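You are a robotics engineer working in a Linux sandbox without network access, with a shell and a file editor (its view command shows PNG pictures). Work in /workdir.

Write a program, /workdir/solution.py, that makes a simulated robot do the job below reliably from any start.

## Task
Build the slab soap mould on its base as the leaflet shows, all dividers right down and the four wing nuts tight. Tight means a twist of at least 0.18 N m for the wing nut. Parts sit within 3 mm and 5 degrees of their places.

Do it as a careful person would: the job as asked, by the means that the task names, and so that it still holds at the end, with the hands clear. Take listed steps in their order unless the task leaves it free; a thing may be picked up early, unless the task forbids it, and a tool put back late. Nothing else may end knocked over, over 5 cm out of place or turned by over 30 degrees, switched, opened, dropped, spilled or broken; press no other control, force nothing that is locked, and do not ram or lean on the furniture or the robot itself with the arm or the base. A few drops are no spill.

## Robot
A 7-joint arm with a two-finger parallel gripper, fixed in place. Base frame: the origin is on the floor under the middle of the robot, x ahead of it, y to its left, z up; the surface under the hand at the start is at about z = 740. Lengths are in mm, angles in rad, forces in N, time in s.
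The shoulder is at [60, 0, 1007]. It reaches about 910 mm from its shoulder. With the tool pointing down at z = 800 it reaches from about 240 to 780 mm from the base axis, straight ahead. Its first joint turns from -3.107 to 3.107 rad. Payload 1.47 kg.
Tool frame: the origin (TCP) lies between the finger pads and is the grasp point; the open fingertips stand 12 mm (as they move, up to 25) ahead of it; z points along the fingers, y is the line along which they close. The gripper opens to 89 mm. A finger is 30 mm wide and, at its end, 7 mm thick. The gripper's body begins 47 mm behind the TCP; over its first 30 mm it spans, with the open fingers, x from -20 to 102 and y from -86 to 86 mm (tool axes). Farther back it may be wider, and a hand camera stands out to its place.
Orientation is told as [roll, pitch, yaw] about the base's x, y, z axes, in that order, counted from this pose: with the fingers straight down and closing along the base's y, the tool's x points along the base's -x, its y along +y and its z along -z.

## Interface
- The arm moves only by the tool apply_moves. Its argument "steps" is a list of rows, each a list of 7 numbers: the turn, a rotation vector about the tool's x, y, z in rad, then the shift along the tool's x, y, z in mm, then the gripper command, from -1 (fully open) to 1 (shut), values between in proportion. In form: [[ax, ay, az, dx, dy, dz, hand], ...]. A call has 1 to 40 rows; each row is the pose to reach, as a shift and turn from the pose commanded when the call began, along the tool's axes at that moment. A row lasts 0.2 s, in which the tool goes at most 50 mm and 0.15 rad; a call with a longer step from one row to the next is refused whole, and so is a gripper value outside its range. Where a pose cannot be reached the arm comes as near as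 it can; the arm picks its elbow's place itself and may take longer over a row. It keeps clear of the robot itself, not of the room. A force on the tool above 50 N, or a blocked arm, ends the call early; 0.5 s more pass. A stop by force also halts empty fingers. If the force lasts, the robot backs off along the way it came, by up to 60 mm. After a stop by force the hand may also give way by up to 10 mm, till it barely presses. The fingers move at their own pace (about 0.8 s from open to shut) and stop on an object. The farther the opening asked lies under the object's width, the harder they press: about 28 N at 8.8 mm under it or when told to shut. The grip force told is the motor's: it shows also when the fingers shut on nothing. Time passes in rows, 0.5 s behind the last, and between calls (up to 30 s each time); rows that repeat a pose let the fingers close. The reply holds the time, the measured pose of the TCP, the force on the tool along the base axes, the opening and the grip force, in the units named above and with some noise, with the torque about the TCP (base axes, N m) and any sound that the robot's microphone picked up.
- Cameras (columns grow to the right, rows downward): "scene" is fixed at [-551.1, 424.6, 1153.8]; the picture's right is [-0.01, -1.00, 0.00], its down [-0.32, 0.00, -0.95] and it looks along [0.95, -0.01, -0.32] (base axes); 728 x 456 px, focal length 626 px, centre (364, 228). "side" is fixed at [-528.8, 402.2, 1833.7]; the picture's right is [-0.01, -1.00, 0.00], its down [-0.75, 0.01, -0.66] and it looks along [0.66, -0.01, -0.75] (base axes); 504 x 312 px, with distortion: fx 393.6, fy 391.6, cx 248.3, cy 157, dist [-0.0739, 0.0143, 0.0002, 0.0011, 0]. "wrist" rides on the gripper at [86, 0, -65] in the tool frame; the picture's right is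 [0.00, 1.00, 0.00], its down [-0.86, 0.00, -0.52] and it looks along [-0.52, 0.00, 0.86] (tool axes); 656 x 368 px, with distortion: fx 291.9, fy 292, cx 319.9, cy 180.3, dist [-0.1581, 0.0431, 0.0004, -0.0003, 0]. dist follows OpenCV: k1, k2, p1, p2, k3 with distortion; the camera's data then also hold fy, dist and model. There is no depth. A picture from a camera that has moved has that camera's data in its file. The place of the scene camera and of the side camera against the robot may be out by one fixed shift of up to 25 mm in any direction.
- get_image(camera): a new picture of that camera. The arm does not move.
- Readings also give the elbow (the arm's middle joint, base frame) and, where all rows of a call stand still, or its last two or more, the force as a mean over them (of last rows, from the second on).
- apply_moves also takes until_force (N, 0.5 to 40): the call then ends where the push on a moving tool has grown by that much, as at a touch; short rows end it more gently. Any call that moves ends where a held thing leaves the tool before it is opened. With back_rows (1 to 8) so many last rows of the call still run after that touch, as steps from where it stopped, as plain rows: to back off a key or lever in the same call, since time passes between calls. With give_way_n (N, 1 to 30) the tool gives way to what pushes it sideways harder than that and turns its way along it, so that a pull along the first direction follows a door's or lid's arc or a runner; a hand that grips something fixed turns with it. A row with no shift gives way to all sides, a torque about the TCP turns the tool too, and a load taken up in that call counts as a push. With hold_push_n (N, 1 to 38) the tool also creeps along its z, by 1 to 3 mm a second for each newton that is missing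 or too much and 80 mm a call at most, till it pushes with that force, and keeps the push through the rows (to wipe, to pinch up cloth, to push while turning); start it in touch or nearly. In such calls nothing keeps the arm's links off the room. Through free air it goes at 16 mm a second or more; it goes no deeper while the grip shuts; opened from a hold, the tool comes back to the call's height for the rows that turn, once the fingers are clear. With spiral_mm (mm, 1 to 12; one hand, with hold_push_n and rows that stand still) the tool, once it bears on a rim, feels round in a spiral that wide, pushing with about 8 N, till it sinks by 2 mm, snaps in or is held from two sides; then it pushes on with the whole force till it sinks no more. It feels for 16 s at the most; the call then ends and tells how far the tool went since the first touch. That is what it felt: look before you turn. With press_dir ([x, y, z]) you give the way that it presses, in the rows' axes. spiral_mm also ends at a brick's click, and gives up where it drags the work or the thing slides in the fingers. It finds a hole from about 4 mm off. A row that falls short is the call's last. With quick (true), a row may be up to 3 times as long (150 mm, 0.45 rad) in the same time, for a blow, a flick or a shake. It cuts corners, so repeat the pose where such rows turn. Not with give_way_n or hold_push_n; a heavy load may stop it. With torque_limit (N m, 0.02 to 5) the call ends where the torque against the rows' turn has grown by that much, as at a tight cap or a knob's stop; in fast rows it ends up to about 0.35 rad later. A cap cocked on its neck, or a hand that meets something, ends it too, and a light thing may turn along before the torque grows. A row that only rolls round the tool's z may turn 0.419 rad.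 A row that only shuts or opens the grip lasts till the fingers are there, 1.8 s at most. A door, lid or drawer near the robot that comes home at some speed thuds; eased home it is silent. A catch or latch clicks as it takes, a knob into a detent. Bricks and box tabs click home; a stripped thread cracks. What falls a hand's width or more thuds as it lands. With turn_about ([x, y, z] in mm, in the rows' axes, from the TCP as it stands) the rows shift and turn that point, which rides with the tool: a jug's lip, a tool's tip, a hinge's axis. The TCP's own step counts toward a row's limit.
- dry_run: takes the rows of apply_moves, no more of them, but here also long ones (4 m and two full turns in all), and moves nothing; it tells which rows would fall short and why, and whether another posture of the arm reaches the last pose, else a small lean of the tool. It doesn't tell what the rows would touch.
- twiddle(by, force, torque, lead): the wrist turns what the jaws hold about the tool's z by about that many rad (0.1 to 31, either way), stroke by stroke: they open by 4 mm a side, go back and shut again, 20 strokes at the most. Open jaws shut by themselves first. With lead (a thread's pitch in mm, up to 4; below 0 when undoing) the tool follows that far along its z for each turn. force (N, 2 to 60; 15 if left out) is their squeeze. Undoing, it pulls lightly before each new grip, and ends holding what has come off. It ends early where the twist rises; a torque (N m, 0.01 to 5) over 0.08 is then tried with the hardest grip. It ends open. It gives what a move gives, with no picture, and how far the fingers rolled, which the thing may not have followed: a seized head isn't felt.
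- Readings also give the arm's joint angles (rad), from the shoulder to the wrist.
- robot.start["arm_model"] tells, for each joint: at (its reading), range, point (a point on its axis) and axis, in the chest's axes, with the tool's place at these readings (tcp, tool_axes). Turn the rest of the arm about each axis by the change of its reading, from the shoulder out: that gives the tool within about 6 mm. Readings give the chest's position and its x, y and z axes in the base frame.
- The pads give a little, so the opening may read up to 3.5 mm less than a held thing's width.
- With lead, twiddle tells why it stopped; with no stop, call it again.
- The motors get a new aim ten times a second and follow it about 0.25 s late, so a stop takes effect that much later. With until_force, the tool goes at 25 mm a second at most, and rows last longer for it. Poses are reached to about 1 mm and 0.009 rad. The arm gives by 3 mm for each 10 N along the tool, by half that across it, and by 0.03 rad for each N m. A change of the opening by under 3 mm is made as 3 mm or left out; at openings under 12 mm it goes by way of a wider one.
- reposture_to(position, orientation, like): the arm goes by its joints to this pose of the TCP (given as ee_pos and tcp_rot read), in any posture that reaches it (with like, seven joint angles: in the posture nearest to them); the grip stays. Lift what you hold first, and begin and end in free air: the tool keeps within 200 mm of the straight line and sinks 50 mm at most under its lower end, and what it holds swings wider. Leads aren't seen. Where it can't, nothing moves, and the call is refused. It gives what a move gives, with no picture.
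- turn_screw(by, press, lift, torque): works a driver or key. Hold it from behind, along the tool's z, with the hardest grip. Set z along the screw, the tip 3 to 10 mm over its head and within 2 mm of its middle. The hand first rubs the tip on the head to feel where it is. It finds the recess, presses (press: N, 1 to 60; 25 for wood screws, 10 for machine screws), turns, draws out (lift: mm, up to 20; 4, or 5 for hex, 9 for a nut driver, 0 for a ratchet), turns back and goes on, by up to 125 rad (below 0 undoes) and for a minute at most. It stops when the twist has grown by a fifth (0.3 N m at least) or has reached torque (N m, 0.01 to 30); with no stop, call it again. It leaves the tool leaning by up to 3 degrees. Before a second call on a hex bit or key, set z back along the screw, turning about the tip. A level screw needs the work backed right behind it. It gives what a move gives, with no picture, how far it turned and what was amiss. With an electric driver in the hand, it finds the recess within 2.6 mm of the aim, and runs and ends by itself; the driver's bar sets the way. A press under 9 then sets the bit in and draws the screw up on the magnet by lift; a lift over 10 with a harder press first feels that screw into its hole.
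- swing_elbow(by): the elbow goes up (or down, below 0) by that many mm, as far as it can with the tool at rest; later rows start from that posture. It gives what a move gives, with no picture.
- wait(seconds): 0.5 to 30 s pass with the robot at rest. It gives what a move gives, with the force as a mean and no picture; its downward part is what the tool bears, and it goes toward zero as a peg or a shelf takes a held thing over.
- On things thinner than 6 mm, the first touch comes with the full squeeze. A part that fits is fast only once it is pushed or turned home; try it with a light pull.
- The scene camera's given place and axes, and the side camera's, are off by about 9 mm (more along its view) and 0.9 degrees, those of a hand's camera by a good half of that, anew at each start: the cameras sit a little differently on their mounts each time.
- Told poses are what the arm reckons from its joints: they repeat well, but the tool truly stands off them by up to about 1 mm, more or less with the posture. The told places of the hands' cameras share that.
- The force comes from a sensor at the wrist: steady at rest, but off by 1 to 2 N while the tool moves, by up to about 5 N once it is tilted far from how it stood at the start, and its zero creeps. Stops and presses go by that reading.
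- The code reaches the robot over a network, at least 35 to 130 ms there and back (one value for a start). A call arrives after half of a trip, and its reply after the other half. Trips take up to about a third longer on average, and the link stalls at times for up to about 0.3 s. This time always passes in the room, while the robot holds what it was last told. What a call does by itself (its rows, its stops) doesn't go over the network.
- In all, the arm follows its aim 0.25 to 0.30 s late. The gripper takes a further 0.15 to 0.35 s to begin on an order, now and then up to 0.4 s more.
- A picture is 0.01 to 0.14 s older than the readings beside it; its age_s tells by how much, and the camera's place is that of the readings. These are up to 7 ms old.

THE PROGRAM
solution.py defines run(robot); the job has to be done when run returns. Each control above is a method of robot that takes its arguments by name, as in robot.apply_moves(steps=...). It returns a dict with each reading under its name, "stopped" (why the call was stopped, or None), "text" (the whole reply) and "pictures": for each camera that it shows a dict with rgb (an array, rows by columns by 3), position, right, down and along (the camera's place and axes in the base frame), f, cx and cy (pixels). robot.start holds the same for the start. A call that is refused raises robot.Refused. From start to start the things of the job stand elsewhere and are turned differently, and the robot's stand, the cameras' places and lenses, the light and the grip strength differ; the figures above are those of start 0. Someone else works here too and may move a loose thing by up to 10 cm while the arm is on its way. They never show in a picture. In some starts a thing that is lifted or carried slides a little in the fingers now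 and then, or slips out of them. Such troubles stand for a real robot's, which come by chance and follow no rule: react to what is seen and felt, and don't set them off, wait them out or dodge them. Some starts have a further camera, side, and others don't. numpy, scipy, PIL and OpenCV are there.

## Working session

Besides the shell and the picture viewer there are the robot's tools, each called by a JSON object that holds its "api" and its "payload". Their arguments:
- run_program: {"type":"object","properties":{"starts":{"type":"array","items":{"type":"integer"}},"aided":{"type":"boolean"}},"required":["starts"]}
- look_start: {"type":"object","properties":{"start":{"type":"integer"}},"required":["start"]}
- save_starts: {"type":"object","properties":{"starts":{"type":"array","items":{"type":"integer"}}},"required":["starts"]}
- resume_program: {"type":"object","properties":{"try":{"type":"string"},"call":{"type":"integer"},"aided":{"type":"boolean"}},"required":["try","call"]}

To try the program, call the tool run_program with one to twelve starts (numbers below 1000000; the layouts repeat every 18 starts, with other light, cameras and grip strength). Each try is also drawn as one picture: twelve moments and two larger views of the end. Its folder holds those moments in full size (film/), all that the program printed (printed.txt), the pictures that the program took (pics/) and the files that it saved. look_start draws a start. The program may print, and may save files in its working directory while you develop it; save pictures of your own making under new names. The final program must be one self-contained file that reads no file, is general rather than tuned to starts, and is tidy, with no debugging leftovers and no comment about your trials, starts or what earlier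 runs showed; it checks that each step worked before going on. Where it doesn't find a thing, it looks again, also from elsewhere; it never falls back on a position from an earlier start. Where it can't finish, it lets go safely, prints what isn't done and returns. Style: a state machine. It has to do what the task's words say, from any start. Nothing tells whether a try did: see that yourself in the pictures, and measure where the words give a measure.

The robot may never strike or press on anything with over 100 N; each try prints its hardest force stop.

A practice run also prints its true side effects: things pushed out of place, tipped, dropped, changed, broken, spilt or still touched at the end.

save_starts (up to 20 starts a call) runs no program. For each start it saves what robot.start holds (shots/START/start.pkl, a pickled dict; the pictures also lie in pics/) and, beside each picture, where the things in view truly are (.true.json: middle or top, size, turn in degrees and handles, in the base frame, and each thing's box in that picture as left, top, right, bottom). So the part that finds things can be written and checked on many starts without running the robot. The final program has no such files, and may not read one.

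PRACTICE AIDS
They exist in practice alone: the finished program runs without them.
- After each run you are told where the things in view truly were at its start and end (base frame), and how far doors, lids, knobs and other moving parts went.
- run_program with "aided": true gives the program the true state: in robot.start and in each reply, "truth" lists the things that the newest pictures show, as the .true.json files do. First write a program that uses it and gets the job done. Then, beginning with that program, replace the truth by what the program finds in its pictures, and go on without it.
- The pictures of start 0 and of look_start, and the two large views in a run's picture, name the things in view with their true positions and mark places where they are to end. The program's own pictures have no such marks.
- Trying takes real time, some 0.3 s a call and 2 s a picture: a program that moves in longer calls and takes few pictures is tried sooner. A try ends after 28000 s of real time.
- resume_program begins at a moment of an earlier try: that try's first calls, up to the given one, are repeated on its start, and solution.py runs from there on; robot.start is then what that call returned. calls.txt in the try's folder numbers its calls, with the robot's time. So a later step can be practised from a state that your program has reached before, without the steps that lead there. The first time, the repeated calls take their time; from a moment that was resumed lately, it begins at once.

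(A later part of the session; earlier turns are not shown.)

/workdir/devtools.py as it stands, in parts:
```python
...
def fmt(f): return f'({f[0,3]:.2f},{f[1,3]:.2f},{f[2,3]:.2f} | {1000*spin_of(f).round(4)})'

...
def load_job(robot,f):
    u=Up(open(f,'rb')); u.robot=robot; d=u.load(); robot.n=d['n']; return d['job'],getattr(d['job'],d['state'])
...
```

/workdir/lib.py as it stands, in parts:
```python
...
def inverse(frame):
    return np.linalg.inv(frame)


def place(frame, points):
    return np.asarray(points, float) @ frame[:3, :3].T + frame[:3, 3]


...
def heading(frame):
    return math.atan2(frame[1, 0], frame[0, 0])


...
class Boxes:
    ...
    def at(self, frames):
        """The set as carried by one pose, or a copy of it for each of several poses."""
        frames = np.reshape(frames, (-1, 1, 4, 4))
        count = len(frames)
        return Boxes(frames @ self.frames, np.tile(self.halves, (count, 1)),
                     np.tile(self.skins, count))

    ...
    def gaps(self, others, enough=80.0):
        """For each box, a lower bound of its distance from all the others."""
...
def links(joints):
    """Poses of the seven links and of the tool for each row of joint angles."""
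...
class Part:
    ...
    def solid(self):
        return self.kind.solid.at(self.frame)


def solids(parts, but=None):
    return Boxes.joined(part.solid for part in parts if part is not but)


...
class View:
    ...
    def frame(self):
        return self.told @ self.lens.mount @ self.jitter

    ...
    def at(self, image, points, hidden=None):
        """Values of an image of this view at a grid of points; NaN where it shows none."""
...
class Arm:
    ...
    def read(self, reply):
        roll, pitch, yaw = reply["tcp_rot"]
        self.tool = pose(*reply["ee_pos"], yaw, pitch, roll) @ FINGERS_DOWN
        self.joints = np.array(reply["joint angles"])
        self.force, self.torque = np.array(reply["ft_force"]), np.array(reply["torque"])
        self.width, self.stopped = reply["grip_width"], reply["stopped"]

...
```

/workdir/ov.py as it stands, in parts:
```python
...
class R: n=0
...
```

```bash
cd /workdir; cat src/75_grasps.py
```

```text
# ---------------------------------------------------------------- planning grips and places

PITCHES = (0.0, 0.17, -0.17, 0.35, -0.35, 0.52, -0.52)
# Where the fingertips may take a part: places along it, and their height over its underside.
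HOLDS = {SIDE: [(x, 22) for x in (0, 30, -30, 60, -60)],
         END: [(x, z) for z in (24, 34) for x in (0, 25, -25, 50, -50, 68, -68)],
         LONG: [(0, 40), (44, 24), (-44, 24)],
         CROSS: [(0, 40)],
         BAR: [(x, 2.5) for x in (0, 25, -25, 50, -50)]}
PLAY = 11.0
LIFT = 65.0
HOVER = 22.0
NUT_SPAN = NUT.size[0]
# The last joint's angle at which the hand begins to turn a nut.
FIRST_ROLL = -1.7


class Grip:
    """The tool's pose in a part's frame, and the part's width between the pads."""

    def __init__(self, tips, width):
        self.tool = tips @ FINGERS_DOWN @ pose(z=-tip_reach(width))
        self.width, self.hand = width, hand_boxes(width + PLAY)

    def pinched(self, tool):
        """The tool's pose nearest to the given one in which the pads lie flat on the part."""
        across = self.tool[:3, 1]
        flat = np.eye(3) - np.outer(across, across)
        ahead = unit(flat @ tool[:3, 2])
        origin = self.tool[:3, 3] + flat @ (tool[:3, 3] - self.tool[:3, 3])
        return np.vstack([np.c_[np.cross(across, ahead), across, ahead, origin], [0, 0, 0, 1]])


def leaning_grips(holds, pitches=PITCHES, shifts=(0,), frame=np.eye(4)):
    """Grips for holds (x, y, z, yaw, width), the upright ones first.

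    A shift brings the hold nearer to the fingertips' lower corner.
    """
    rated = []
    for hold, pitch, shift, flip in itertools.product(holds, pitches, shifts, (0, math.pi)):
        x, y, z, yaw, width = hold
        if shift * pitch >= 0:
            lowest = 2.5 + (15 - abs(shift)) * abs(math.sin(pitch))
            tips = frame @ pose(x, y, max(z, lowest), yaw + flip, pitch) @ pose(-shift)
            rated.append((abs(x) / 3 + 2 * abs(z - holds[0][2]) + 60 * abs(pitch),
                          Grip(tips, width)))
    return [grip for _, grip in sorted(rated, key=lambda pair: pair[0])]


GRIPS = {kind: leaning_grips([(x, 0, z, 0, kind.size[1]) for x, z in holds])
         for kind, holds in HOLDS.items()}
GRIPS[NUT] = leaning_grips([(0, 0, 11, 0, 4)], [0.0])
# Grips that only shift a nut. They may stand askew to it, as the pads turn it into line.
UPRIGHT_NUT_GRIPS, LYING_NUT_GRIPS = [], []
for skew, off in ((0.0, 8), (0.3, 5), (-0.3, 5)):
    UPRIGHT_NUT_GRIPS += leaning_grips([(0, 0, 4, skew, 16), (0, 0, 5, QUARTER + skew, NUT_SPAN)],
                                       PITCHES, (-off, off))
    LYING_NUT_GRIPS += leaning_grips([(0, -4.25, 3, QUARTER + skew, NUT_SPAN)],
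                                     PITCHES, (-off, off), inverse(LYING))
    LYING_NUT_GRIPS += leaning_grips([(0, 0, 3, skew, 20)], PITCHES[:5], (0,), inverse(LYING))
# A lying nut is taken by its wing tips and let go so nearly upright that it falls on its foot.
RIGHTING = Grip(inverse(LYING) @ pose(0, -4.25, 8, QUARTER, -0.175) @ pose(-4, 0, -3), NUT_SPAN)
NEARLY_UPRIGHT = pose(z=3.5, roll=0.384)
HANDLES = leaning_grips([(0, 0, 32, 0, SIDE.size[1])], [0.0])
TAB_PRESSES = leaning_grips([(0, 0, CROSS.size[2], QUARTER, 0)], PITCHES[:3])


class Transfer:
    """How a part gets to a goal: the grip, and the arm's postures over both ends."""

    def __init__(self, part, grip, over_part, goal, over_goal, seat=None, flip=None):
        self.part, self.grip, self.over_part = part, grip, over_part
        self.goal, self.over_goal, self.seat, self.flip = goal, over_goal, seat, flip
        self.origin, self.hold = part.frame, grip.tool


class Planner:
    """Finds grips and places that the arm can reach without touching anything."""

    def __init__(self, scene, part, sunk):
        self.scene, self.part = scene, part
        self.obstacles = scene.obstacles(part, sunk)

    def run_from(self, frame, grip, height):
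        """The posture at the top of a clear upright run of the part from the pose, or None."""
        tool = frame @ grip.tool
        if reach_to(tool @ pose(z=-247)) > 715 or grip.hand.at(tool).gaps(self.obstacles).min() < 1:
            return None
        run = np.array([lifted(tool, rise) for rise in np.linspace(0, height, 4)])
        joints = best_posture(run, grip.hand, self.obstacles, 1.0)
        return None if joints is None else joints[-1]

    def takings(self, grips):
        """Those of the grips that can take the part where it is, each with its posture."""
        for grip in grips:
            if grip not in self.part.spurned:
                over_part = self.run_from(self.part.frame, grip, LIFT)
                if over_part is not None:
                    yield grip, over_part

    def seatings(self, grip):
        """(goal, posture, seat, flip) for the free seats that the grip allows."""
        scene, kind = self.scene, self.part.kind
        for seat in scene.free_seats(kind):
            target = scene.target(kind, seat)
            if kind is NUT:
                first = bearing_of(target[:3, 3]) - FIRST_ROLL - heading(target @ grip.tool)
                turns = [first] if self.can_screw(target @ pose(yaw=first) @ grip.tool) else []
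            else:
                turns = [0.0] if kind in (SIDE, END) else [0.0, math.pi]
            for flip in (pose(yaw=turn) for turn in turns):
                over_goal = self.run_from(target @ flip, grip, scene.entry(kind) + HOVER)
                if over_goal is not None:
                    yield target @ flip, over_goal, seat, flip

    def can_screw(self, tool):
        sweep = np.array([tool @ pose(yaw=roll) for roll in np.arange(-0.5, 4.1, 0.3)])
        hand = hand_boxes(NUT_SPAN + PLAY)
        return reach_to(tool) < 685 and best_posture(sweep, hand, self.obstacles, 3.0) is not None

    def free_places(self, rest):
        """Poses on the free bench for the part, resting as given, the handiest first."""
        spots = [self.scene.bench @ pose(x, y)
                 for x in np.arange(-900, -90, 45.0) for y in np.arange(60, 400, 45.0)]
        spots.sort(key=lambda spot: abs(reach_to(spot) - 430) + apart(spot, self.part.frame) / 4)
        for spot, yaw in itertools.product(spots, np.arange(12) * math.pi / 6):
            goal = spot @ pose(yaw=yaw) @ rest
            if self.scene.is_free(self.part.kind.solid.at(goal), [self.part], 30):
                yield goal

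    def direct(self):
        """The transfer of the part to a seat in one grip, or None."""
        if self.part.kind is NUT and not is_upright(self.part):
            return None
        for grip, over_part in self.takings(GRIPS[self.part.kind]):
            for seating in self.seatings(grip):
                return Transfer(self.part, grip, over_part, *seating)
        return None

    def seating_grip(self):
        """The best grip in which the part could be seated, or None."""
        return next((grip for grip in GRIPS[self.part.kind] if any(self.seatings(grip))), None)

    def aside(self, grips, rest, next_grip, next_rest=None):
        """The transfer of the part to a free place where the next grip can take it, or None."""
        for grip, over_part in itertools.islice(self.takings(grips), 2):
            for goal in itertools.islice(self.free_places(rest), 400):
                over_goal = self.run_from(goal, grip, LIFT - HOVER)
                later = goal if next_rest is None else goal @ inverse(rest) @ next_rest
                if over_goal is not None and self.run_from(later, next_grip, LIFT) is not None:
                    return Transfer(self.part, grip, over_part, goal, over_goal)
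        return None

    def indirect(self):
        """The transfer that brings the part nearer to a state in which it can be seated."""
        part = self.part
        wanted = self.seating_grip()
        if wanted is None or part.kind in (LONG, CROSS):
            return None
        if part.kind is not NUT:
            return self.aside(GRIPS[part.kind], np.eye(4), wanted)
        if is_upright(part):
            return self.aside(UPRIGHT_NUT_GRIPS, UPRIGHT, wanted)
        return (self.aside([RIGHTING], NEARLY_UPRIGHT, wanted, UPRIGHT)
                or self.aside(LYING_NUT_GRIPS, LYING, RIGHTING))


def plan_transfer(scene, parts):
    """The best transfer for one of the parts, or None."""
    for way, sunk, part in itertools.product((Planner.direct, Planner.indirect), (0, 65), parts):
        transfer = way(Planner(scene, part, sunk))
        if transfer:
            return transfer
    return None


def plan_slide(scene, parts):
    """The transfer of the near side board that slides the mould to where a part can be seated."""
    sides = sorted(scene.guides(END), key=lambda side: reach_to(side.frame))
    if not sides:
        return None
    handle, home = sides[0], scene.base.frame
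    planner = Planner(scene, handle, 0)

    def worth(slide):
        carry_along(scene.mould, slide @ home)
        planners = [Planner(scene, part, 0) for part in parts]
        if parts[0].kind is NUT:
            count = len(list(planners[0].seatings(GRIPS[NUT][0])))
        else:
            count = any(planner.direct() for planner in planners)
        carry_along(scene.mould, home)
        return count

    best, most = None, worth(np.eye(4))
    enough = len(scene.free_seats(NUT)) if parts[0].kind is NUT else 1
    for sign in (-1, 1):
        slides = (pose(*(sign * step * handle.frame[:3, 1])) for step in range(10, 160, 10))
        free = list(itertools.takewhile(
            lambda slide: scene.is_free(solids(scene.mould).at(slide), scene.mould, 8), slides))
        for slide, further in zip(free, free[1:] + free[-1:]):
            if most < enough and (count := worth(slide)) > most:
                best, most = further, count
    taking = next(planner.takings(HANDLES), None)
    if best is None or taking is None:
        return None
    return Transfer(handle, *taking, best @ handle.frame, None)
```

```bash
cd /workdir; cat src/80_job.py; cat devtools.py x_a.py build.py
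```

```text
# ---------------------------------------------------------------- the job

# Views of the bench: the point looked at, and the camera's distance, bearing and pitch.
SURVEY = [(-300, 230, 440, 90, 0.54), (-130, 200, 420, 0, 0.54), (-260, 260, 420, 0, 0.54),
          (-420, 240, 420, 0, 0.45), (-480, 300, 440, 90, 0.6), (-660, 220, 440, 90, 0.54),
          (-480, 240, 420, 180, 0.54), (-620, 240, 420, 180, 0.54), (-760, 220, 420, 180, 0.54),
          (-900, 220, 440, 180, 0.7)]
# Each further survey looks from other places.
SURVEY_SHIFTS = [(0, 0), (30, -70), (-40, 60), (-60, -40)]
HELD_SPREAD = np.array([2.0, 0.25, 1.5, 0.004, 0.025, 0.004])
# The fingers turn a nut as a loose fork, which lets the wings lag by a fixed angle.
FORK = 13.0
FORK_LAG = 0.29
THREAD_PITCH = 1.25
HALF_TURN = math.pi - 1e-3
RUNNING_TORQUE = 0.12
# Of this, up to 0.25 N m is the pads' friction on the stud.
FINAL_TORQUE = 0.52
MOST_SETBACKS = 7


class Job:
    """The state machine. Each state does one step and returns the state that follows."""

    def __init__(self, robot):
        self.robot, self.arm = robot, Arm(robot)
        self.scene = self.transfer = self.held = None
        self.surveys = self.setbacks = self.attempts = 0

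    def run(self):
        state = self.orient
        while state:
            state = self.step(state)

    def step(self, state):
        try:
            return state()
        except (Setback, self.robot.Refused) as trouble:
            print(f"Setback in {state.__name__}: {trouble}")
            self.setbacks += 1
            return self.recover if self.setbacks <= MOST_SETBACKS else self.give_up

    # ---- means that the states share

    def go_to(self, joints):
        """Travels to the posture, with the part that is in the hand."""
        hand = hand_boxes(max(self.arm.width, 0))
        if self.held:
            hand = Boxes.joined([hand, self.held.kind.solid.at(inverse(self.transfer.hold))])
        self.arm.travel(joints, hand, self.scene.obstacles(self.held))

    def view_of(self, point, distance, bearing, pitch):
        """A picture of the point, or None if the arm can't get there."""
        tool = aimed_at(point, distance, bearing, pitch)
        joints = best_posture(tool, hand_boxes(self.arm.width), self.scene.obstacles(), 12)
        if joints is None:
            return None
        self.go_to(joints[0])
        return self.arm.picture()

    def tour(self, stations):
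        bench = self.scene.bench @ pose(*SURVEY_SHIFTS[self.surveys % len(SURVEY_SHIFTS)])
        views = [self.view_of(place(bench, [x, y, 0]), distance,
                              heading(bench) + math.radians(bearing), pitch)
                 for x, y, distance, bearing, pitch in stations]
        return [view for view in views if view]

    def is_holding(self):
        return self.arm.width > max(self.transfer.grip.width - 5, 1.5)

    def check_held(self):
        if not self.is_holding():
            raise Setback(f"the {self.held.kind.name} has left the fingers")

    def let_go(self):
        self.held = None
        self.arm.set_opening(self.transfer.grip.width + PLAY)
        self.arm.rise(LIFT, step=15)

    def note_built(self):
        scene, transfer, part = self.scene, self.transfer, self.transfer.part
        part.frame = scene.target(part.kind, transfer.seat) @ transfer.flip
        part.seat = transfer.seat @ transfer.flip
        scene.loose.remove(part)
        scene.built.append(part)
        self.setbacks = 0

    # ---- finding things

    def orient(self):
        """Finds the bench: roughly from afar, then the wall by it from well to its left."""
        arm = self.arm
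        fixed = [View(self.robot.get_image(camera="scene")["pictures"]["scene"], Lens())]
        balance_on_brightest(fixed)
        bench = find_bench(fixed)
        if bench is None:
            raise Setback("the bench is not to be seen")
        bench = bench @ pose(-140)
        self.scene = Scene(bench)
        x, _, z = bench[:3, :3].T @ (arm.tool[:3, 3] - [*SHOULDER[:2], TABLE])
        arm.glide(pose(*(bench[:3, 0] * min(-x, 0) + UP * max(320 - z, 0))) @ arm.aim)
        views = []
        for station in SURVEY:
            views += self.tour([station])
            if 0 < len(views) < 3:
                balance_on_brightest(views)
                wall = place(inverse(bench), find_bench(views)[:3, 3])[0]
                self.scene = Scene(bench @ pose(wall))
        balance_on_brightest(views)
        self.scene.bench = find_bench(views)
        self.surveys += 1
        self.scene.update(views)
        return self.choose

    def survey(self):
        """Looks the whole bench over again."""
        self.arm.set_opening(WIDEST)
        views = self.tour(SURVEY)
        self.surveys += 1
        self.scene.update(views)
        return self.choose

    def choose(self):
        scene = self.scene
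        kind = scene.due()
        if kind is None:
            return self.press_dividers
        parts = [part for part in scene.loose if part.kind is kind]
        if not parts:
            raise Setback(f"no {kind.name} is to be seen")
        self.transfer = plan_transfer(scene, parts) or plan_slide(scene, parts)
        if self.transfer is None:
            raise Setback(f"there is no way to bring a {kind.name} to its place")
        part = self.transfer.part
        return self.sight if part.kind is NUT and not part.sighted else self.approach

    def sight(self):
        """Looks at a nut from close above, which tells how it lies."""
        nut = self.transfer.part
        middle = place(nut.frame, [0, 0, 10])
        self.arm.set_opening(NUT_SPAN + PLAY)
        for distance, pitch, turn in itertools.product((165, 240), (0.54, 0.8),
                                                       (0, -0.8, 0.8, -1.6, 1.6, -2.4, 2.4)):
            view = self.view_of(middle, distance, bearing_of(middle) + turn, pitch)
            if view:
                seen, overlap = fit_nut(view, middle, self.scene.bench)
                if overlap < 0.6:
                    break
                nut.frame, nut.sighted = seen.frame, True
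                return self.choose
        raise Setback("the wing nut is not where it was")

    # ---- fetching a part

    def approach(self):
        arm, scene, transfer, part = self.arm, self.scene, self.transfer, self.transfer.part
        arm.set_opening(transfer.grip.width + PLAY)
        self.go_to(transfer.over_part)
        view, before = arm.picture(), part.frame
        if part.kind is NUT:
            is_there = Patch(view, part.frame[:3, 3], scene.bench).overlap(part) > 0.4
        elif part.seat is None:
            is_there = fit([part], [view], solids(scene.parts, part), on_table(2, 0.015)) > 0.6
        else:
            is_there = fit(scene.mould, [view], Boxes([], []), on_table(1.5, 0.008)) > 0.5
            transfer.goal = transfer.goal @ inverse(before) @ part.frame
        if not is_there:
            raise Setback(f"the {part.kind.name} is not where it was")
        return self.grasp

    def grasp(self):
        arm, transfer, part, grip = self.arm, self.transfer, self.transfer.part, self.transfer.grip
        tool = part.frame @ grip.tool
        arm.glide(lifted(tool, 38))
        if not arm.glide(tool, step=5, until_force=5):
            part.spurned.append(grip)
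            raise Setback(f"the fingers met something by the {part.kind.name}")
        arm.set_opening(0)
        if not self.is_holding() or arm.width > grip.width + 7:
            raise Setback(f"the fingers missed the {part.kind.name}")
        if part.seat is not None:
            return self.slide
        self.held, self.attempts = part, 0
        transfer.hold = grip.pinched(inverse(part.frame) @ arm.tool)
        arm.rise(LIFT, step=12)
        self.check_held()
        return self.carry

    def slide(self):
        """Slides the mould along the bench by its near side board."""
        arm, scene, transfer = self.arm, self.scene, self.transfer
        start = arm.tool
        shift = pose(*(transfer.goal - transfer.part.frame)[:3, 3])
        arm.glide(shift @ arm.aim, step=5, until_force=30)
        carry_along(scene.mould, pose(*(arm.tool - start)[:2, 3]) @ scene.base.frame)
        self.let_go()
        if fit(scene.mould, [arm.picture()], Boxes([], []), on_table(3, 0.03)) < 0.5:
            raise Setback("the mould did not slide as meant")
        return self.choose

    def carry(self):
        self.go_to(self.transfer.over_goal)
        self.check_held()
        return self.set_down if self.transfer.seat is None else self.align

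    def set_down(self):
        """Sets the part down on the bench, or back where it came from."""
        arm, transfer, part = self.arm, self.transfer, self.held
        tool = transfer.goal @ transfer.hold
        if arm.glide(lifted(tool, 8), step=5, until_force=4):
            arm.glide(lifted(tool, -4), step=1.5, until_force=3)
        self.check_held()
        part.frame, part.sighted = transfer.goal, False
        if transfer.grip is RIGHTING and transfer.goal is not transfer.origin:
            part.frame = transfer.goal @ inverse(NEARLY_UPRIGHT)
        self.let_go()
        return self.survey if transfer.goal is transfer.origin else self.choose

    # ---- building a part in

    def align(self):
        """Measures, in one picture, the part in the hand and the place that it goes to."""
        arm, scene, transfer, part = self.arm, self.scene, self.transfer, self.held
        view = arm.picture()
        part.frame = arm.tool @ inverse(transfer.hold)
        if part.kind is not NUT:
            if not any(self.refit_held(view, scale) for scale in (1, 4)):
                raise Setback(f"the {part.kind.name} has shifted too far in the fingers")
        if fit(scene.mould, [view], part.solid, on_table(1.5, 0.008)) < 0.45:
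            raise Setback("the mould is not where it was")
        for guide in scene.guides(part.kind):
            fit([guide], [view], Boxes.joined([part.solid, solids(scene.mould, guide)]),
                on_table(0.4, 0.003))
        self.attempts += 1
        return self.start_thread if part.kind is NUT else self.insert

    def refit_held(self, view, scale):
        seen = Part(self.held.kind, self.held.frame)
        spread = HELD_SPREAD * [scale, 1, scale, 1, scale, 1]
        if fit([seen], [view], Boxes([], []), spread) < 0.65:
            return False
        fit([seen], [view], Boxes([], []), HELD_SPREAD)
        self.held.frame = seen.frame
        self.transfer.hold = inverse(seen.frame) @ self.arm.tool
        return True

    def seated_tool(self):
        transfer = self.transfer
        return self.scene.target(transfer.part.kind, transfer.seat) @ transfer.flip @ transfer.hold

    def try_again(self, seated, trouble):
        """Draws the part out of the mould for a new attempt."""
        height = seated[2, 3] + self.scene.entry(self.held.kind) + HOVER
        self.arm.rise(height - self.arm.aim[2, 3], step=6)
        self.check_held()
        if self.attempts >= 3:
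            raise Setback(trouble)
        return self.align

    def feel_for_opening(self, width, push):
        """Searches in a spiral, bearing down, for the place where the part sinks."""
        down = self.arm.aim[:3, :3].T @ -UP
        self.arm.follow([self.arm.aim] * 2, hold_push_n=push, spiral_mm=width,
                        press_dir=down.tolist())

    def insert(self):
        arm, part = self.arm, self.held
        seated, entry = self.seated_tool(), self.scene.entry(part.kind)
        arm.glide(lifted(seated, entry + 4), step=5, until_force=8)
        for _ in range(3):
            arm.rise(seated[2, 3] - 4 - arm.aim[2, 3], step=3, until_force=8)
            self.check_held()
            if arm.tool[2, 3] < seated[2, 3] + 2.5:
                return self.release
            self.feel_for_opening(3, 10)
        return self.try_again(seated, f"the {part.kind.name} does not go down")

    def release(self):
        part = self.held
        self.let_go()
        self.note_built()
        fit([part], [self.arm.picture()], solids(self.scene.mould, part), on_table(0.5, 0.004))
        return self.choose

    # ---- screwing a nut on

    def start_thread(self):
        """Lets the nut slide onto its stud, turns it into the thread and tries it with a pull."""
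        arm = self.arm
        seated, entry = self.seated_tool(), self.scene.entry(NUT)
        on_stud = seated[2, 3] + entry - 4
        arm.glide(lifted(seated, entry + 4), step=5, until_force=4)
        arm.rise(-17, step=1.5, until_force=3)
        if arm.tool[2, 3] > on_stud:
            self.feel_for_opening(4, 5)
        self.check_held()
        if arm.tool[2, 3] < on_stud:
            arm.roll(HALF_TURN, 0.2, hold_push_n=4)
            if not arm.rise(7, step=1.0, until_force=4):
                self.held, self.attempts = None, 0
                return self.run_down
        return self.try_again(seated, "the wing nut does not go on its stud")

    def rolled(self):
        """How far the hand has turned from where it began on this nut."""
        return wrap(heading(self.seated_tool()) - heading(self.arm.tool) - 1.8) + 1.8

    def regrip(self, roll, opening, rise=0.0):
        """Opens the fingers, turns them by the angle and closes them round the wings again."""
        arm = self.arm
        arm.set_opening(NUT_SPAN + PLAY)
        arm.roll(roll, 0.4)
        if rise:
            arm.rise(rise)
        arm.set_opening(opening)

    def run_down(self):
        """Turns the nut on by half a turn, unless it comes to bear."""
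        self.attempts += 1
        if self.attempts > 24:
            raise Setback("the wing nut does not come down")
        self.regrip(-HALF_TURN if self.rolled() > 2.6 else 0.0, FORK, 1.5 * (self.attempts == 1))
        is_free = self.arm.roll(min(math.pi - self.rolled(), HALF_TURN), 0.3, THREAD_PITCH,
                                torque_limit=RUNNING_TORQUE)
        return self.run_down if is_free else self.tighten

    def tighten(self):
        arm = self.arm
        self.regrip(-FORK_LAG, 0)
        if arm.roll(1.1, 0.05, THREAD_PITCH, torque_limit=FINAL_TORQUE):
            return self.run_down
        if arm.tool[2, 3] > self.seated_tool()[2, 3] + 5:
            raise Setback("the wing nut jams before it is down")
        arm.set_opening(NUT_SPAN + PLAY)
        arm.rise(LIFT, step=15)
        self.note_built()
        return self.choose

    # ---- the end, and getting out of trouble

    def press_dividers(self):
        """Presses on each cross divider, which shows that it and the long ones are right down."""
        arm, scene = self.arm, self.scene
        arm.set_opening(0)
        for divider in (part for part in scene.built if part.kind is CROSS):
            for grip, over_part in Planner(scene, divider, 0).takings(TAB_PRESSES):
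                self.go_to(over_part)
                tool = divider.frame @ grip.tool
                for force in (6, 20):
                    if force == 6 or arm.tool[2, 3] > tool[2, 3] + 2:
                        arm.glide(lifted(tool, -force / 2), step=3, until_force=force)
                height = arm.tool[2, 3] - tool[2, 3]
                arm.rise(LIFT, step=15)
                if height > 2.5:
                    raise Setback("a cross divider is not right down")
                break
        return self.finish

    def finish(self):
        self.withdraw()
        print("The mould is built.")
        return None

    def withdraw(self):
        """Opens the fingers a little and lifts them clear of the bench."""
        arm = self.arm
        self.held = None
        arm.set_opening(min(arm.width + PLAY, WIDEST))
        if arm.tool[2, 3] < TABLE + 200:
            arm.rise(TABLE + 200 - arm.tool[2, 3], step=10, until_force=15)

    def recover(self):
        """Puts back what is still in the hand, and looks again."""
        transfer = self.transfer
        if self.held and self.is_holding():
            transfer.goal, transfer.over_goal = transfer.origin, transfer.over_part
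            transfer.seat = None
            return self.carry
        self.withdraw()
        return self.survey if self.scene and self.scene.base else self.orient

    def give_up(self):
        """Lowers what is in the hand until it rests, lets go and tells what is left undone."""
        arm = self.arm
        try:
            if self.held and self.is_holding():
                arm.rise(TABLE - arm.tool[2, 3], step=5, until_force=4)
            self.withdraw()
        except self.robot.Refused as trouble:
            print(f"The hand could not be withdrawn: {trouble}")
        built = [part.kind for part in self.scene.built] if self.scene else []
        undone = [f"{len(seats) - built.count(kind)} x {kind.name}"
                  for kind, seats in SEATS.items() if built.count(kind) < len(seats)]
        print("Not done:", ", ".join(undone) or "the dividers are not all right down")
        return None


def run(robot):
    Job(robot).run()
# ================= dev only
import pickle, time, os, json, sys
np.set_printoptions(precision=2, suppress=True, linewidth=190)
KINDS={'mould base':BASE,'side board':SIDE,'end board':END,'long divider':LONG,'cross divider':CROSS,'clamp bar':BAR,'wing nut':NUT}
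def parts_of(T):
    return [Part(KINDS[t['name']],pose(*t['centre'][:2],t['foot_top_z'][0],np.radians(t['yaw']+90*(t['name']=='clamp bar')))) for t in T if t['name'] in KINDS]
class Spy:
    def __init__(s,robot,verbose=True):
        s.r=robot; s.start=robot.start; s.Refused=robot.Refused; s.n=0; s.verbose=verbose; s.last=robot.start; s.t0=time.time()
    def __getattr__(s,name):
        f=getattr(s.r,name)
        def call(**k):
            s.n+=1; t=time.time()
            try: r=f(**k)
            except s.Refused as e:
                print(f'#{s.n} {name} REFUSED {e}',np.round(k.get('position',0)),np.round(k.get('like',0),2),'from',s.last['joint angles']); raise
            if 'truth' in r: s.truth=r['truth']
            if name!='get_image': s.last=r
            if s.verbose and name not in('get_image','wait','dry_run'):
                o={a:b for a,b in k.items() if a not in('steps','position','orientation','like')}
                x=[l for l in r['text'].split('\n') if not any(l.startswith(a) for a in ('time_s','ee_pos','tcp_rot','ft_force','torque','grip_','joint angles','elbow','chest','mean force'))]
                print(f"#{s.n} {name[:6]} n={len(k.get('steps',[]))} {o or ''} t={r['time_s']:.0f} ({time.time()-t:.1f}) p={r['ee_pos']} r={r['tcp_rot']} F={r['ft_force']} M={r['torque']} w={r['grip_width']} {r['grip_force']} q={np.round(r['joint angles'],2)}",' '.join(x)[:300])
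            return r
        return call
def fmt(f): return f'({f[0,3]:.2f},{f[1,3]:.2f},{f[2,3]:.2f} | {1000*spin_of(f).round(4)})'

def rel(a,b):
    d=inverse(a)@b; return f'[{d[0,3]:.2f} {d[1,3]:.2f} {d[2,3]:.2f} | '+' '.join(f'{1000*v:.0f}' for v in spin_of(d))+']'
_fit=fit; LOUD=[False]
def fit(parts,views,others,spread):
    f=parts[0].frame; r=_fit(parts,views,others,spread)
    if LOUD[0]: print(f'   fit {parts[0].kind.name}x{len(parts)} {r:.2f} {rel(f,parts[0].frame)}')
    return r
_ov=Patch.overlap
def ov(s,n):
    r=_ov(s,n)
    if LOUD[0]: print(f'   nut {"U" if is_upright(n) else "L"} {place(n.frame,[0,0,10])[:2]} {np.degrees(heading(n.frame)):.0f} {r:.2f}')
    return r
Patch.overlap=ov
class Pk(pickle.Pickler):
    def persistent_id(s,o):
        if isinstance(o,Kind): return o.name
        if isinstance(o,Spy): return 'robot'
class Up(pickle.Unpickler):
    def persistent_load(s,i): return s.robot if i=='robot' else {k.name:k for k in KINDS.values()}[i]
    def find_class(s,m,n): return globals()[n] if n in globals() and not m.startswith('numpy') else super().find_class(m,n)
def save_job(job,state):
    d={'job':job,'state':state.__name__,'n':job.robot.n}
    import sys,types
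    m=sys.modules.setdefault(Job.__module__,types.ModuleType(Job.__module__))
    for k,v in globals().items():
        if isinstance(v,type) and v.__module__==Job.__module__: setattr(m,k,v)
    Pk(open(f'job{job.robot.n:04d}_{state.__name__}.pkl','wb')).dump(d)
def load_job(robot,f):
    u=Up(open(f,'rb')); u.robot=robot; d=u.load(); robot.n=d['n']; return d['job'],getattr(d['job'],d['state'])
def nuts(robot): 
    T=robot.r.get_image(camera='scene').get('truth',[]) ; robot.n+=1
    return [(t['centre'],t['yaw'],t['tilt']) for t in T if t['name']=='wing nut']
def keep(v,name): pickle.dump(v.__dict__|{'lens':None,'hand':None},open(name+'.pkl','wb')); cv2.imwrite(name+'.png',v.rgb[...,::-1])

def drive(job,state,until=None,save=('choose','align','recover','carry')):
    robot=job.robot
    while state:
        T=job.transfer
        print('==',robot.n,state.__name__,T.part.kind.name if T else '',f"t={robot.last['time_s']:.0f} real={time.time()-robot.t0:.0f}",flush=True)
        if state.__name__=='recover': print('TRUTH',[(t['name'],t['centre'],t['yaw'],t['tilt']) for t in robot.r.get_image(camera='scene').get('truth',[])]); robot.n+=1
        if state.__name__ in save: save_job(job,state)
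        if until and until(job,state): break
        LOUD[0]=state.__name__ not in('orient','survey'); robot.verbose=robot.loud=='all' or state.__name__ in robot.loud
        state=job.step(state)
    return state
Spy.loud=()

import contextlib,traceback
@contextlib.contextmanager
def logged():
    with open('log.txt','w',buffering=1) as f, contextlib.redirect_stdout(f):
        try: yield
        except Exception: traceback.print_exc(file=f)
def run(robot):
    robot=Spy(robot,False); robot.loud='all'; job=Job(robot)
    drive(job,job.orient,lambda j,s:j.setbacks>=3)
    print('\n'*30)
import sys,glob
def source(): return ''.join(open(f).read() for f in sorted(glob.glob('/workdir/src/[0-9]*.py'))).rstrip()+'\n'
if __name__=='__main__':
    s=source(); open('/workdir/lib.py','w').write(s)
    if len(sys.argv)>1 and sys.argv[1]!='lib':
        if sys.argv[1]=='final': open('/workdir/solution.py','w').write(s)
        else: open('/workdir/solution.py','w').write(s+'\n\n'+open('/workdir/devtools.py').read()+'\n\n'+open(sys.argv[1]).read())
```

```bash
cd /workdir; cat t1.py t7.py q11.py sm.py pl.py ov.py tv.py mont.py; ls runs | tail -30; ls runs/024_start13 runs/024_start1; nproc
```

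```text
from lib import *
import pickle,time
from plan import truth
np.set_printoptions(precision=3,suppress=True,linewidth=170)
KINDS={'mould base':BASE,'side board':SIDE,'end board':END,'long divider':LONG,'cross divider':CROSS,'clamp bar':BAR}
def parts_of(T):
    return [Part(KINDS[t['name']],pose(*t['centre'][:2],t['foot_top_z'][0],np.radians(t['yaw']+90*(t['name']=='clamp bar')))) for t in T if t['name'] in KINDS]
def loadv(f,lens):
    out=[]
    for s in pickle.load(open(f,'rb')):
        v=View(s['pictures']['wrist'],lens); out.append(View(s['pictures']['wrist'],lens,v.told@inverse(CAMERA_IN_TOOL)))
    return out
if __name__=='__main__':
    lens=Lens(); V=loadv('runs/004_start0/shots.pkl',lens); P=parts_of(truth(0))
    t=time.time(); print(calibrate(P[:1],V[:9],(8,5,3,2,1.2)),lens.mount[:3,3],np.degrees(spin_of(lens.mount)),P[0].frame[:3,3],time.time()-t)
    for p in P:
        f=p.frame; t=time.time(); r=fit(p,V[:22],Boxes.joined(q.solid for q in P if q is not p),on_table(1.5,.015)); d=inverse(f)@p.frame
        print(p.kind.name,round(r[0],2),r[1][[0,1,5]],d[:3,3],round(np.degrees(heading(d)),2),round(time.time()-t,2))
    t=time.time(); print(calibrate(P,V[:22],(2,1.2,1.2)),lens.mount[:3,3],np.degrees(spin_of(lens.mount)),[round(p.frame[2,3],2) for p in P],time.time()-t)
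    for p in P:
        out=[]
        for i,v in enumerate(V[:22]):
            q=Part(p.kind,p.frame@pose(2,-2,0,.02)); r=fit(q,[v],Boxes.joined(q.solid for q in P if q is not p),on_table(2,.02)); d=inverse(p.frame)@q.frame
            if r[0]>.5 and r[1][0]<.4: out.append(f'{i}:{r[0]:.2f}({d[0,3]:.2f},{d[1,3]:.2f},{1000*heading(d):.1f})')
        print(p.kind.name,' '.join(out))
def survey(s,run='01*'):
    import glob
    f=sorted(glob.glob(f'/workdir/runs/{run}_start{s}/views.pkl')+glob.glob(f'/workdir/runs/009_start{s}/views.pkl'))[-1]; lens=Lens(); V=[]
    for d in pickle.load(open(f,'rb')):
        v=View.__new__(View); v.__dict__=d; v.lens=lens; v.hand=finger_boxes(WIDEST).at(v.tool).grown(2.5); V.append(v)
    return V,np.load(f.replace('views.pkl','bench.npy'))
def cal(s):
    V,_=survey(s); m,g,J,P,b=pickle.load(open(f'/workdir/v/cal{s}.pkl','rb')); V[0].lens.mount=m; V[0].lens.gain=g
    for v,j in zip(V,J): v.jitter=j
    K={k.name:k for k in KINDS.values()}
    return V,[Part(K[n],f) for n,f in P],b
def draw_nut(v,n,k=4,r=45):
    c=v.project(place(n.frame,[0,0,10])); x0,y0=int(c[0])-r,int(c[1])-r
    im=cv2.warpAffine(np.ascontiguousarray(v.rgb[...,::-1]),np.float32([[k,0,-x0*k+(k-1)/2],[0,k,-y0*k+(k-1)/2]]),(2*r*k,2*r*k),flags=cv2.INTER_CUBIC)
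    im=np.uint8(np.clip(im*1.5,0,255))
    for pc in NUT_PIECES:
        p=(v.project(place(n.frame,pc))-[x0,y0])*k+(k-1)/2; cv2.polylines(im,[cv2.convexHull(np.int32(p*16))],True,(0,0,255),1,cv2.LINE_AA,4)
    return im
def sheet(ims,cols):
    ims=list(ims)
    while len(ims)%cols: ims.append(ims[0]*0)
    cv2.imwrite('/workdir/v/m.jpg',np.vstack([np.hstack(ims[i:i+cols]) for i in range(0,len(ims),cols)]))
from t1 import *
import sys,os
def scene_of(s):
    f=f'/workdir/v/sc{s}.pkl'
    K={k.name:k for k in [*KINDS.values(),NUT]}
    if not os.path.exists(f):
        V,P,b=cal(s)
        rack=RACK_SLOT.at([p.frame for p in P if p.kind in(LONG,CROSS)])
        L,C=other_things(V,b,Boxes.joined([solids(P),rack])); P+=find_nuts(4,V,b,Boxes.joined([solids(P),rack,L,C]))
        pickle.dump((b,rack,L,C,[(p.kind.name,p.frame) for p in P]),open(f,'wb'))
    b,rack,L,C,P=pickle.load(open(f,'rb')); P=[Part(K[n],f) for n,f in P]
    sc=Scene(b); sc.base=P[0]; sc.loose=P[1:]; sc.rack,sc.leaflet,sc.clutter=rack,L,C; return sc
def play(sc,until=None):
    out=[]
    while (k:=sc.due()) and k is not until and len(out)<40:
        ps=[p for p in sc.loose if p.kind is k]; t=time.time(); T=plan_transfer(sc,ps) or plan_slide(sc,ps); t=time.time()-t
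        tt=f'<{t:.0f}s>' if t>2 else ''
        if T is None: out.append(k.name.upper()+' NONE'+tt); break
        p=T.part; tip=T.grip.tool@pose(z=tip_reach(T.grip.width)); pit=np.degrees(np.arccos(-(p.frame@T.grip.tool)[2,2].clip(-1,1)))
        d=f'({tip[0,3]:.0f},{tip[2,3]:.0f},{pit:.0f})' if abs(tip[0,3])+abs(pit)>1 else ''
        if p in sc.built: out.append(f'SLIDE{(inverse(p.frame)@T.goal)[1,3]:.0f}'+tt); carry_along(sc.mould,T.goal@inverse(p.frame)@sc.base.frame)
        elif T.seat is None:
            out.append(('right' if T.grip is RIGHTING else f'aside{T.grip.width:.0f}'+d)+str(place(inverse(sc.bench),T.goal[:3,3])[:2].round().astype(int)).replace(' ',',')+tt)
            p.frame=T.goal@inverse(NEARLY_UPRIGHT) if T.grip is RIGHTING else T.goal
        else: out.append(k.name[0]+d+tt); sc.loose.remove(p); p.frame=T.goal; p.seat=T.seat@T.flip; sc.built.append(p)
    return out
if __name__=='__main__':
  for s in map(int,sys.argv[1:]):
    sc=scene_of(s); t=time.time(); print(s,' '.join(play(sc)),round(time.time()-t),flush=True)
import sys; sys.argv=['']
exec(open('ov.py').read().split("if __name__")[0])
for s,q in ((1,[-1.12,-1.63,0.56,2.28,0.81,2.32,2.6]),(4,[1.99,1.59,-2.51,2.19,0.92,2.3,2.69])):
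    st=pickle.load(open(f'shots/{s}/start.pkl','rb')); v=[View(st['pictures']['scene'],Lens())]; balance_on_brightest(v); b=find_bench(v)@pose(-140); sc=Scene(b); ob=sc.obstacles(); h=hand_boxes(88)
    x,y,d,be,p=SURVEY[0]; g=best_posture(aimed_at(place(b,[x,y,0]),d,heading(b)+np.radians(be),p),h,ob,12)[0]
    print(g,clearance(np.linspace(q,g,12),h,ob).round())
    print(place(inverse(b),links(np.linspace(q,g,12))[:,7,:3,3]).round().tolist())
f=sorted(glob.glob('runs/024_start13/job*_carry.pkl'))[0]; job,_=load_job(R(),f); T=job.transfer; sc=job.scene
h=Boxes.joined([hand_boxes(22),T.part.kind.solid.at(inverse(T.hold))]); ob=sc.obstacles(T.part); q=job.arm.joints
print(q,T.over_goal,clearance(np.linspace(q,T.over_goal,14),h,ob).round(1))
for k in (q,T.over_goal):
    t=links(k)[0,7]; print([ (solve_joints(lifted(t,r)[None],[k])[1][0],clearance(solve_joints(lifted(t,r)[None],[k])[0],h,ob)[0].round(1)) for r in (0,10,25,50,80,120)])
"""summary of runs: python3 sm.py 024"""
import sys,re,glob
for f in sorted(glob.glob(f'/workdir/runs/{sys.argv[1]}*/log.txt')):
    L=open(f).read().split('\n'); S=[l for l in L if l.startswith('==')]
    ex=[]
    for l in L:
        if l.startswith('== '): cur=' '.join(l.split()[1:5])
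        if l.startswith(('Setback','Not done','The mould is','Traceback')) or 'Error' in l or 'REFUSED' in l: ex.append(f'[{cur}] '+l[:110])
        elif 'spiral_mm' in l: ex.append(f'[{cur}] spiral')
        elif re.search('heard|sound|thud|crack|left the tool|above 50|blocked|falls? short',l): ex.append(f'[{cur}] '+re.sub(r".*\]","",l)[:110])
    n=lambda k:sum(l.split()[2]==k for l in S)
    print(f.split('/')[-2],S[-1][3:] if S else '',{k:n(k) for k in('survey','slide','set_down','align','tighten')}); [print('    ',e) for e in ex[:14]]
import sys,re,glob
f=sorted(glob.glob(f'/workdir/runs/{sys.argv[1]}*/log.txt'))[0] if '_' not in sys.argv[1] else f'/workdir/runs/{sys.argv[1]}/log.txt'
for l in open(f):
    l=re.sub(r" joints allow a turn about the tool's z of: \[.*?\]",'',l.rstrip()); l=re.sub(r' q=\[.* (\S+?) *\]',r' j7=\1',l); l=l.replace('apply_ ','').replace(', ',',').replace('the commanded pose is now the measured one','')
    if l: print(l[:330])
"""python3 ov.py jobfile picture [scale x0 y0 x1 y1]"""
import sys,json,glob,os
exec(open('/workdir/lib.py').read()); exec(open('/workdir/devtools.py').read())
class R: n=0
def view_file(f,lens,opening=WIDEST):
    j=json.load(open(f[:-4]+'.json')); j['rgb']=cv2.imread(f)[...,::-1].copy(); v=View(j,lens); return View(j,lens,v.told@inverse(CAMERA_IN_TOOL),opening)
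def overlay(v,parts,k=2,box=None):
    im=cv2.resize(np.ascontiguousarray(v.rgb[...,::-1]),None,fx=k,fy=k,interpolation=cv2.INTER_CUBIC)
    for p in parts:
        if not len(p.kind.points): continue
        P=place(p.frame,p.kind.points); ok=~solids(parts,p).hide(v.eye,P)
        for x,y in v.project(P)[ok]: cv2.circle(im,(int(((x+.5)*k-.5)*16),int(((y+.5)*k-.5)*16)),16,(0,0,255),-1,cv2.LINE_AA,4)
    if box: im=im[box[1]*k:box[3]*k,box[0]*k:box[2]*k]
    return im
if __name__=='__main__':
    job,_=load_job(R(),sys.argv[1]); v=view_file(sys.argv[2],job.arm.lens); a=list(map(int,sys.argv[3:]))
    cv2.imwrite('/workdir/v/m.jpg',overlay(v,job.scene.parts,a[0] if a else 2,a[1:]))
from t1 import *
import sys
ims=[]
for s in map(int,sys.argv[1:]):
    V,b=survey(s)
    balance_on_brightest(V); b=find_bench(V)
    g=level_grid(b,-1100,60,-30,700,1.5,10)
    im=np.dstack([top_view(V,c,g) for c in np.eye(3)])
    im=np.clip(np.sqrt(np.nan_to_num(im).clip(0))*200,0,255).astype(np.uint8)[::-1].copy()
    cv2.putText(im,str(s),(5,25),0,1,(255,255,0),2)
    ims.append(im)
while len(ims)%2: ims.append(ims[0]*0)
cv2.imwrite('v/m.jpg',np.vstack([np.hstack(ims[i:i+2]) for i in range(0,len(ims),2)])[...,::-1])
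import sys,cv2,numpy as np
def mont(ims,cols,out,scale=1):
    ims=[cv2.resize(i,None,fx=scale,fy=scale,interpolation=cv2.INTER_CUBIC) if scale!=1 else i for i in ims]
    h=max(i.shape[0] for i in ims);w=max(i.shape[1] for i in ims)
    ims=[cv2.copyMakeBorder(i,0,h-i.shape[0],0,w-i.shape[1],0) for i in ims]
    while len(ims)%cols: ims.append(np.zeros_like(ims[0]))
    cv2.imwrite(out,np.vstack([np.hstack(ims[i:i+cols]) for i in range(0,len(ims),cols)]))
if __name__=='__main__':
    cols=int(sys.argv[1]);sc=float(sys.argv[2]);ims=[]
    for f in sys.argv[3:]:
        im=cv2.imread(f); cv2.putText(im,f.split('/')[-1][:-4],(3,14),0,.45,(0,0,255),1); ims.append(im)
    mont(ims,cols,'/workdir/v/m.jpg',sc)
010_start15
010_start16
010_start2
010_start3
010_start4
010_start5
010_start7
010_start8
011_start10
011_start11
011_start14
011_start17
011_start4
011_start6
011_start9
012_start0
013_start0
014_start0
015_start0
016_start0
017_start0
018_start0
019_start0
020_start0
021_start0
022_start0
023_start0
024_start1
024_start13
024_start4
runs/024_start1:
calls.txt
film
film.png
job0003_recover.pkl
job0007_recover.pkl
job0011_recover.pkl
log.txt
pics
printed.txt
solution.py

runs/024_start13:
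calls.txt
film
film.png
job0042_choose.pkl
job0050_carry.pkl
job0051_carry.pkl
job0051_recover.pkl
job0093_choose.pkl
job0101_carry.pkl
job0103_align.pkl
job0111_choose.pkl
job0123_choose.pkl
job0132_carry.pkl
job0134_align.pkl
job0142_choose.pkl
job0151_carry.pkl
job0155_align.pkl
job0163_choose.pkl
job0173_carry.pkl
job0176_align.pkl
job0184_choose.pkl
job0194_carry.pkl
job0196_align.pkl
job0199_carry.pkl
job0199_recover.pkl
job0224_choose.pkl
job0232_carry.pkl
job0234_align.pkl
job0237_carry.pkl
job0237_recover.pkl
job0277_choose.pkl
job0278_recover.pkl
log.txt
pics
printed.txt
solution.py
2
```

View /workdir/start0/pics/000_side.png

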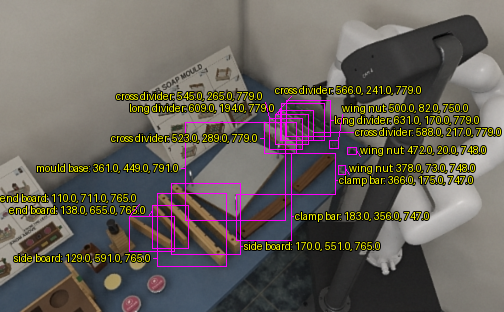

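View /workdir/start0/pics/000_scene.png

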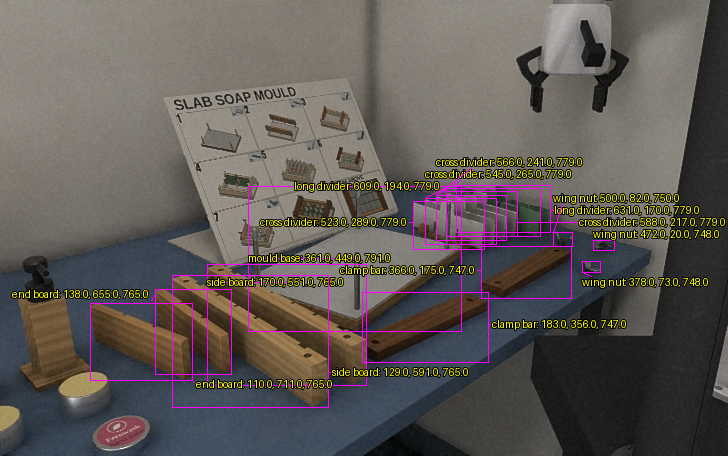

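```bash
cd /workdir; python3 build.py lib; cat > q12.py <<'E'
import sys; sys.argv=['']
exec(open('ov.py').read().split("if __name__")[0])
job,_=load_job(R(),'runs/024_start13/job0050_carry.pkl'); T=job.transfer; sc=job.scene
held=T.part.kind.solid.at(inverse(T.hold))
t=links(T.over_goal)[0,7]
print('goal',fmt(T.goal),'tool',fmt(t),'hold',fmt(T.hold),fmt(T.grip.tool))
for n,o in dict(rack=sc.rack,leaf=sc.leaflet,clut=sc.clutter,parts=solids(sc.parts,T.part)).items():
    if len(o.halves): print(n,held.at(t).gaps(o),len(o.halves))
g=sc.clutter.gaps(held.at(t)); 
for f,h,x in zip(sc.clutter.frames,sc.clutter.halves,g):
    if x<10: print(place(inverse(sc.bench),f[:3,3]),h,x)
for p in sc.parts: print(p.kind.name,place(inverse(sc.bench),p.frame[:3,3]),np.degrees(heading(inverse(sc.bench)@p.frame)).round())
E
python3 q12.py; grep -n "Setback" runs/024_start13/printed.txt
```

```text
goal (328.37,501.44,761.52 | [   0.     0.  -844.5]) tool (308.44,523.87,911.98 | [-1287.5 -2865.7    -0. ]) hold (-29.88,0.00,46.50 | [   -0.  -3139.6    -0. ]) (-30.00,0.00,46.96 | [   0.  3141.6    0. ])
rack [80.] 18
leaf [-37.5] 2
clut [80.] 51
parts [22.24] 22
base [-458.64  299.56    0.02] -3.0
side board [-733.33  266.5    -0.  ] -88.0
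side board [-656.8   213.17   -0.  ] -89.0
end board [-847.04  271.91   -0.  ] -85.0
end board [-777.02  182.3    -0.  ] -90.0
long divider [-83.98 346.     6.  ] 81.0
long divider [-52.37 341.51   6.  ] 81.0
cross divider [-115.32  351.17    6.  ] 81.0
cross divider [-146.92  355.78    6.  ] 81.0
cross divider [-178.52  360.88    6.  ] 81.0
cross divider [-210.36  365.57    6.  ] 81.0
clamp bar [-261.11   82.2    -0.  ] 4.0
clamp bar [-519.81  103.19   -0.  ] 2.0
34:Setback in carry: no clear way for the arm
201:Setback in align: the long divider has shifted too far in the fingers
236:Setback in align: the long divider has shifted too far in the fingers
263:Setback in choose: there is no way to bring a long divider to its place
```

```bash
cd /workdir; cat >> q12.py <<'E'
for f,h in zip(sc.leaflet.frames,sc.leaflet.halves): print('leaf',fmt(inverse(sc.bench)@f),h)
for n in ('0093_choose','0277_choose'):
    job,_=load_job(R(),f'runs/024_start13/job{n}.pkl'); sc=job.scene
    for f,h in zip(sc.leaflet.frames,sc.leaflet.halves): print(n,'leaf',fmt(inverse(sc.bench)@f),h)
for p in sc.parts: print(p.kind.name,place(inverse(sc.bench),p.frame[:3,3]),np.degrees(heading(inverse(sc.bench)@p.frame)).round())
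E
python3 q12.py | tail -24; python3 tv.py 13
```

```text
cross divider [-146.92  355.78    6.  ] 81.0
cross divider [-178.52  360.88    6.  ] 81.0
cross divider [-210.36  365.57    6.  ] 81.0
clamp bar [-261.11   82.2    -0.  ] 4.0
clamp bar [-519.81  103.19   -0.  ] 2.0
leaf (-191.00,128.57,106.48 | [1082.1    0.     0. ]) [210.  152.5  60. ]
leaf (-491.14,590.16,106.48 | [1081.4   46.3   77. ]) [212.28 152.5   60.  ]
0093_choose leaf (-492.64,589.69,106.48 | [1081.4   46.3   77. ]) [210.77 152.5   60.  ]
0277_choose leaf (-224.00,128.57,106.48 | [1082.1    0.     0. ]) [219.  152.5  60. ]
0277_choose leaf (-492.64,589.77,106.48 | [1081.4   46.3   77. ]) [210.77 152.5   60.  ]
base [-459.7   265.36    0.02] -3.0
side board [-464.51  175.56   21.52] -3.0
side board [-455.56  356.29   21.52] 177.0
end board [-346.42  260.43   21.52] 87.0
end board [-574.61  272.32   21.52] -93.0
long divider [-54.19 338.86   6.  ] 81.0
long divider [-84.79 345.42   6.  ] 81.0
cross divider [-147.66  355.59    6.  ] 81.0
cross divider [-116.03  351.01    6.  ] 81.0
cross divider [-179.18  361.02    6.  ] 81.0
cross divider [-210.88  365.68    6.  ] 81.0
clamp bar [-519.83  103.3    -0.  ] 2.0
clamp bar [-261.21   82.54   -0.  ] 4.0
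wing nut [-884.22  184.38    8.  ] -42.0
```

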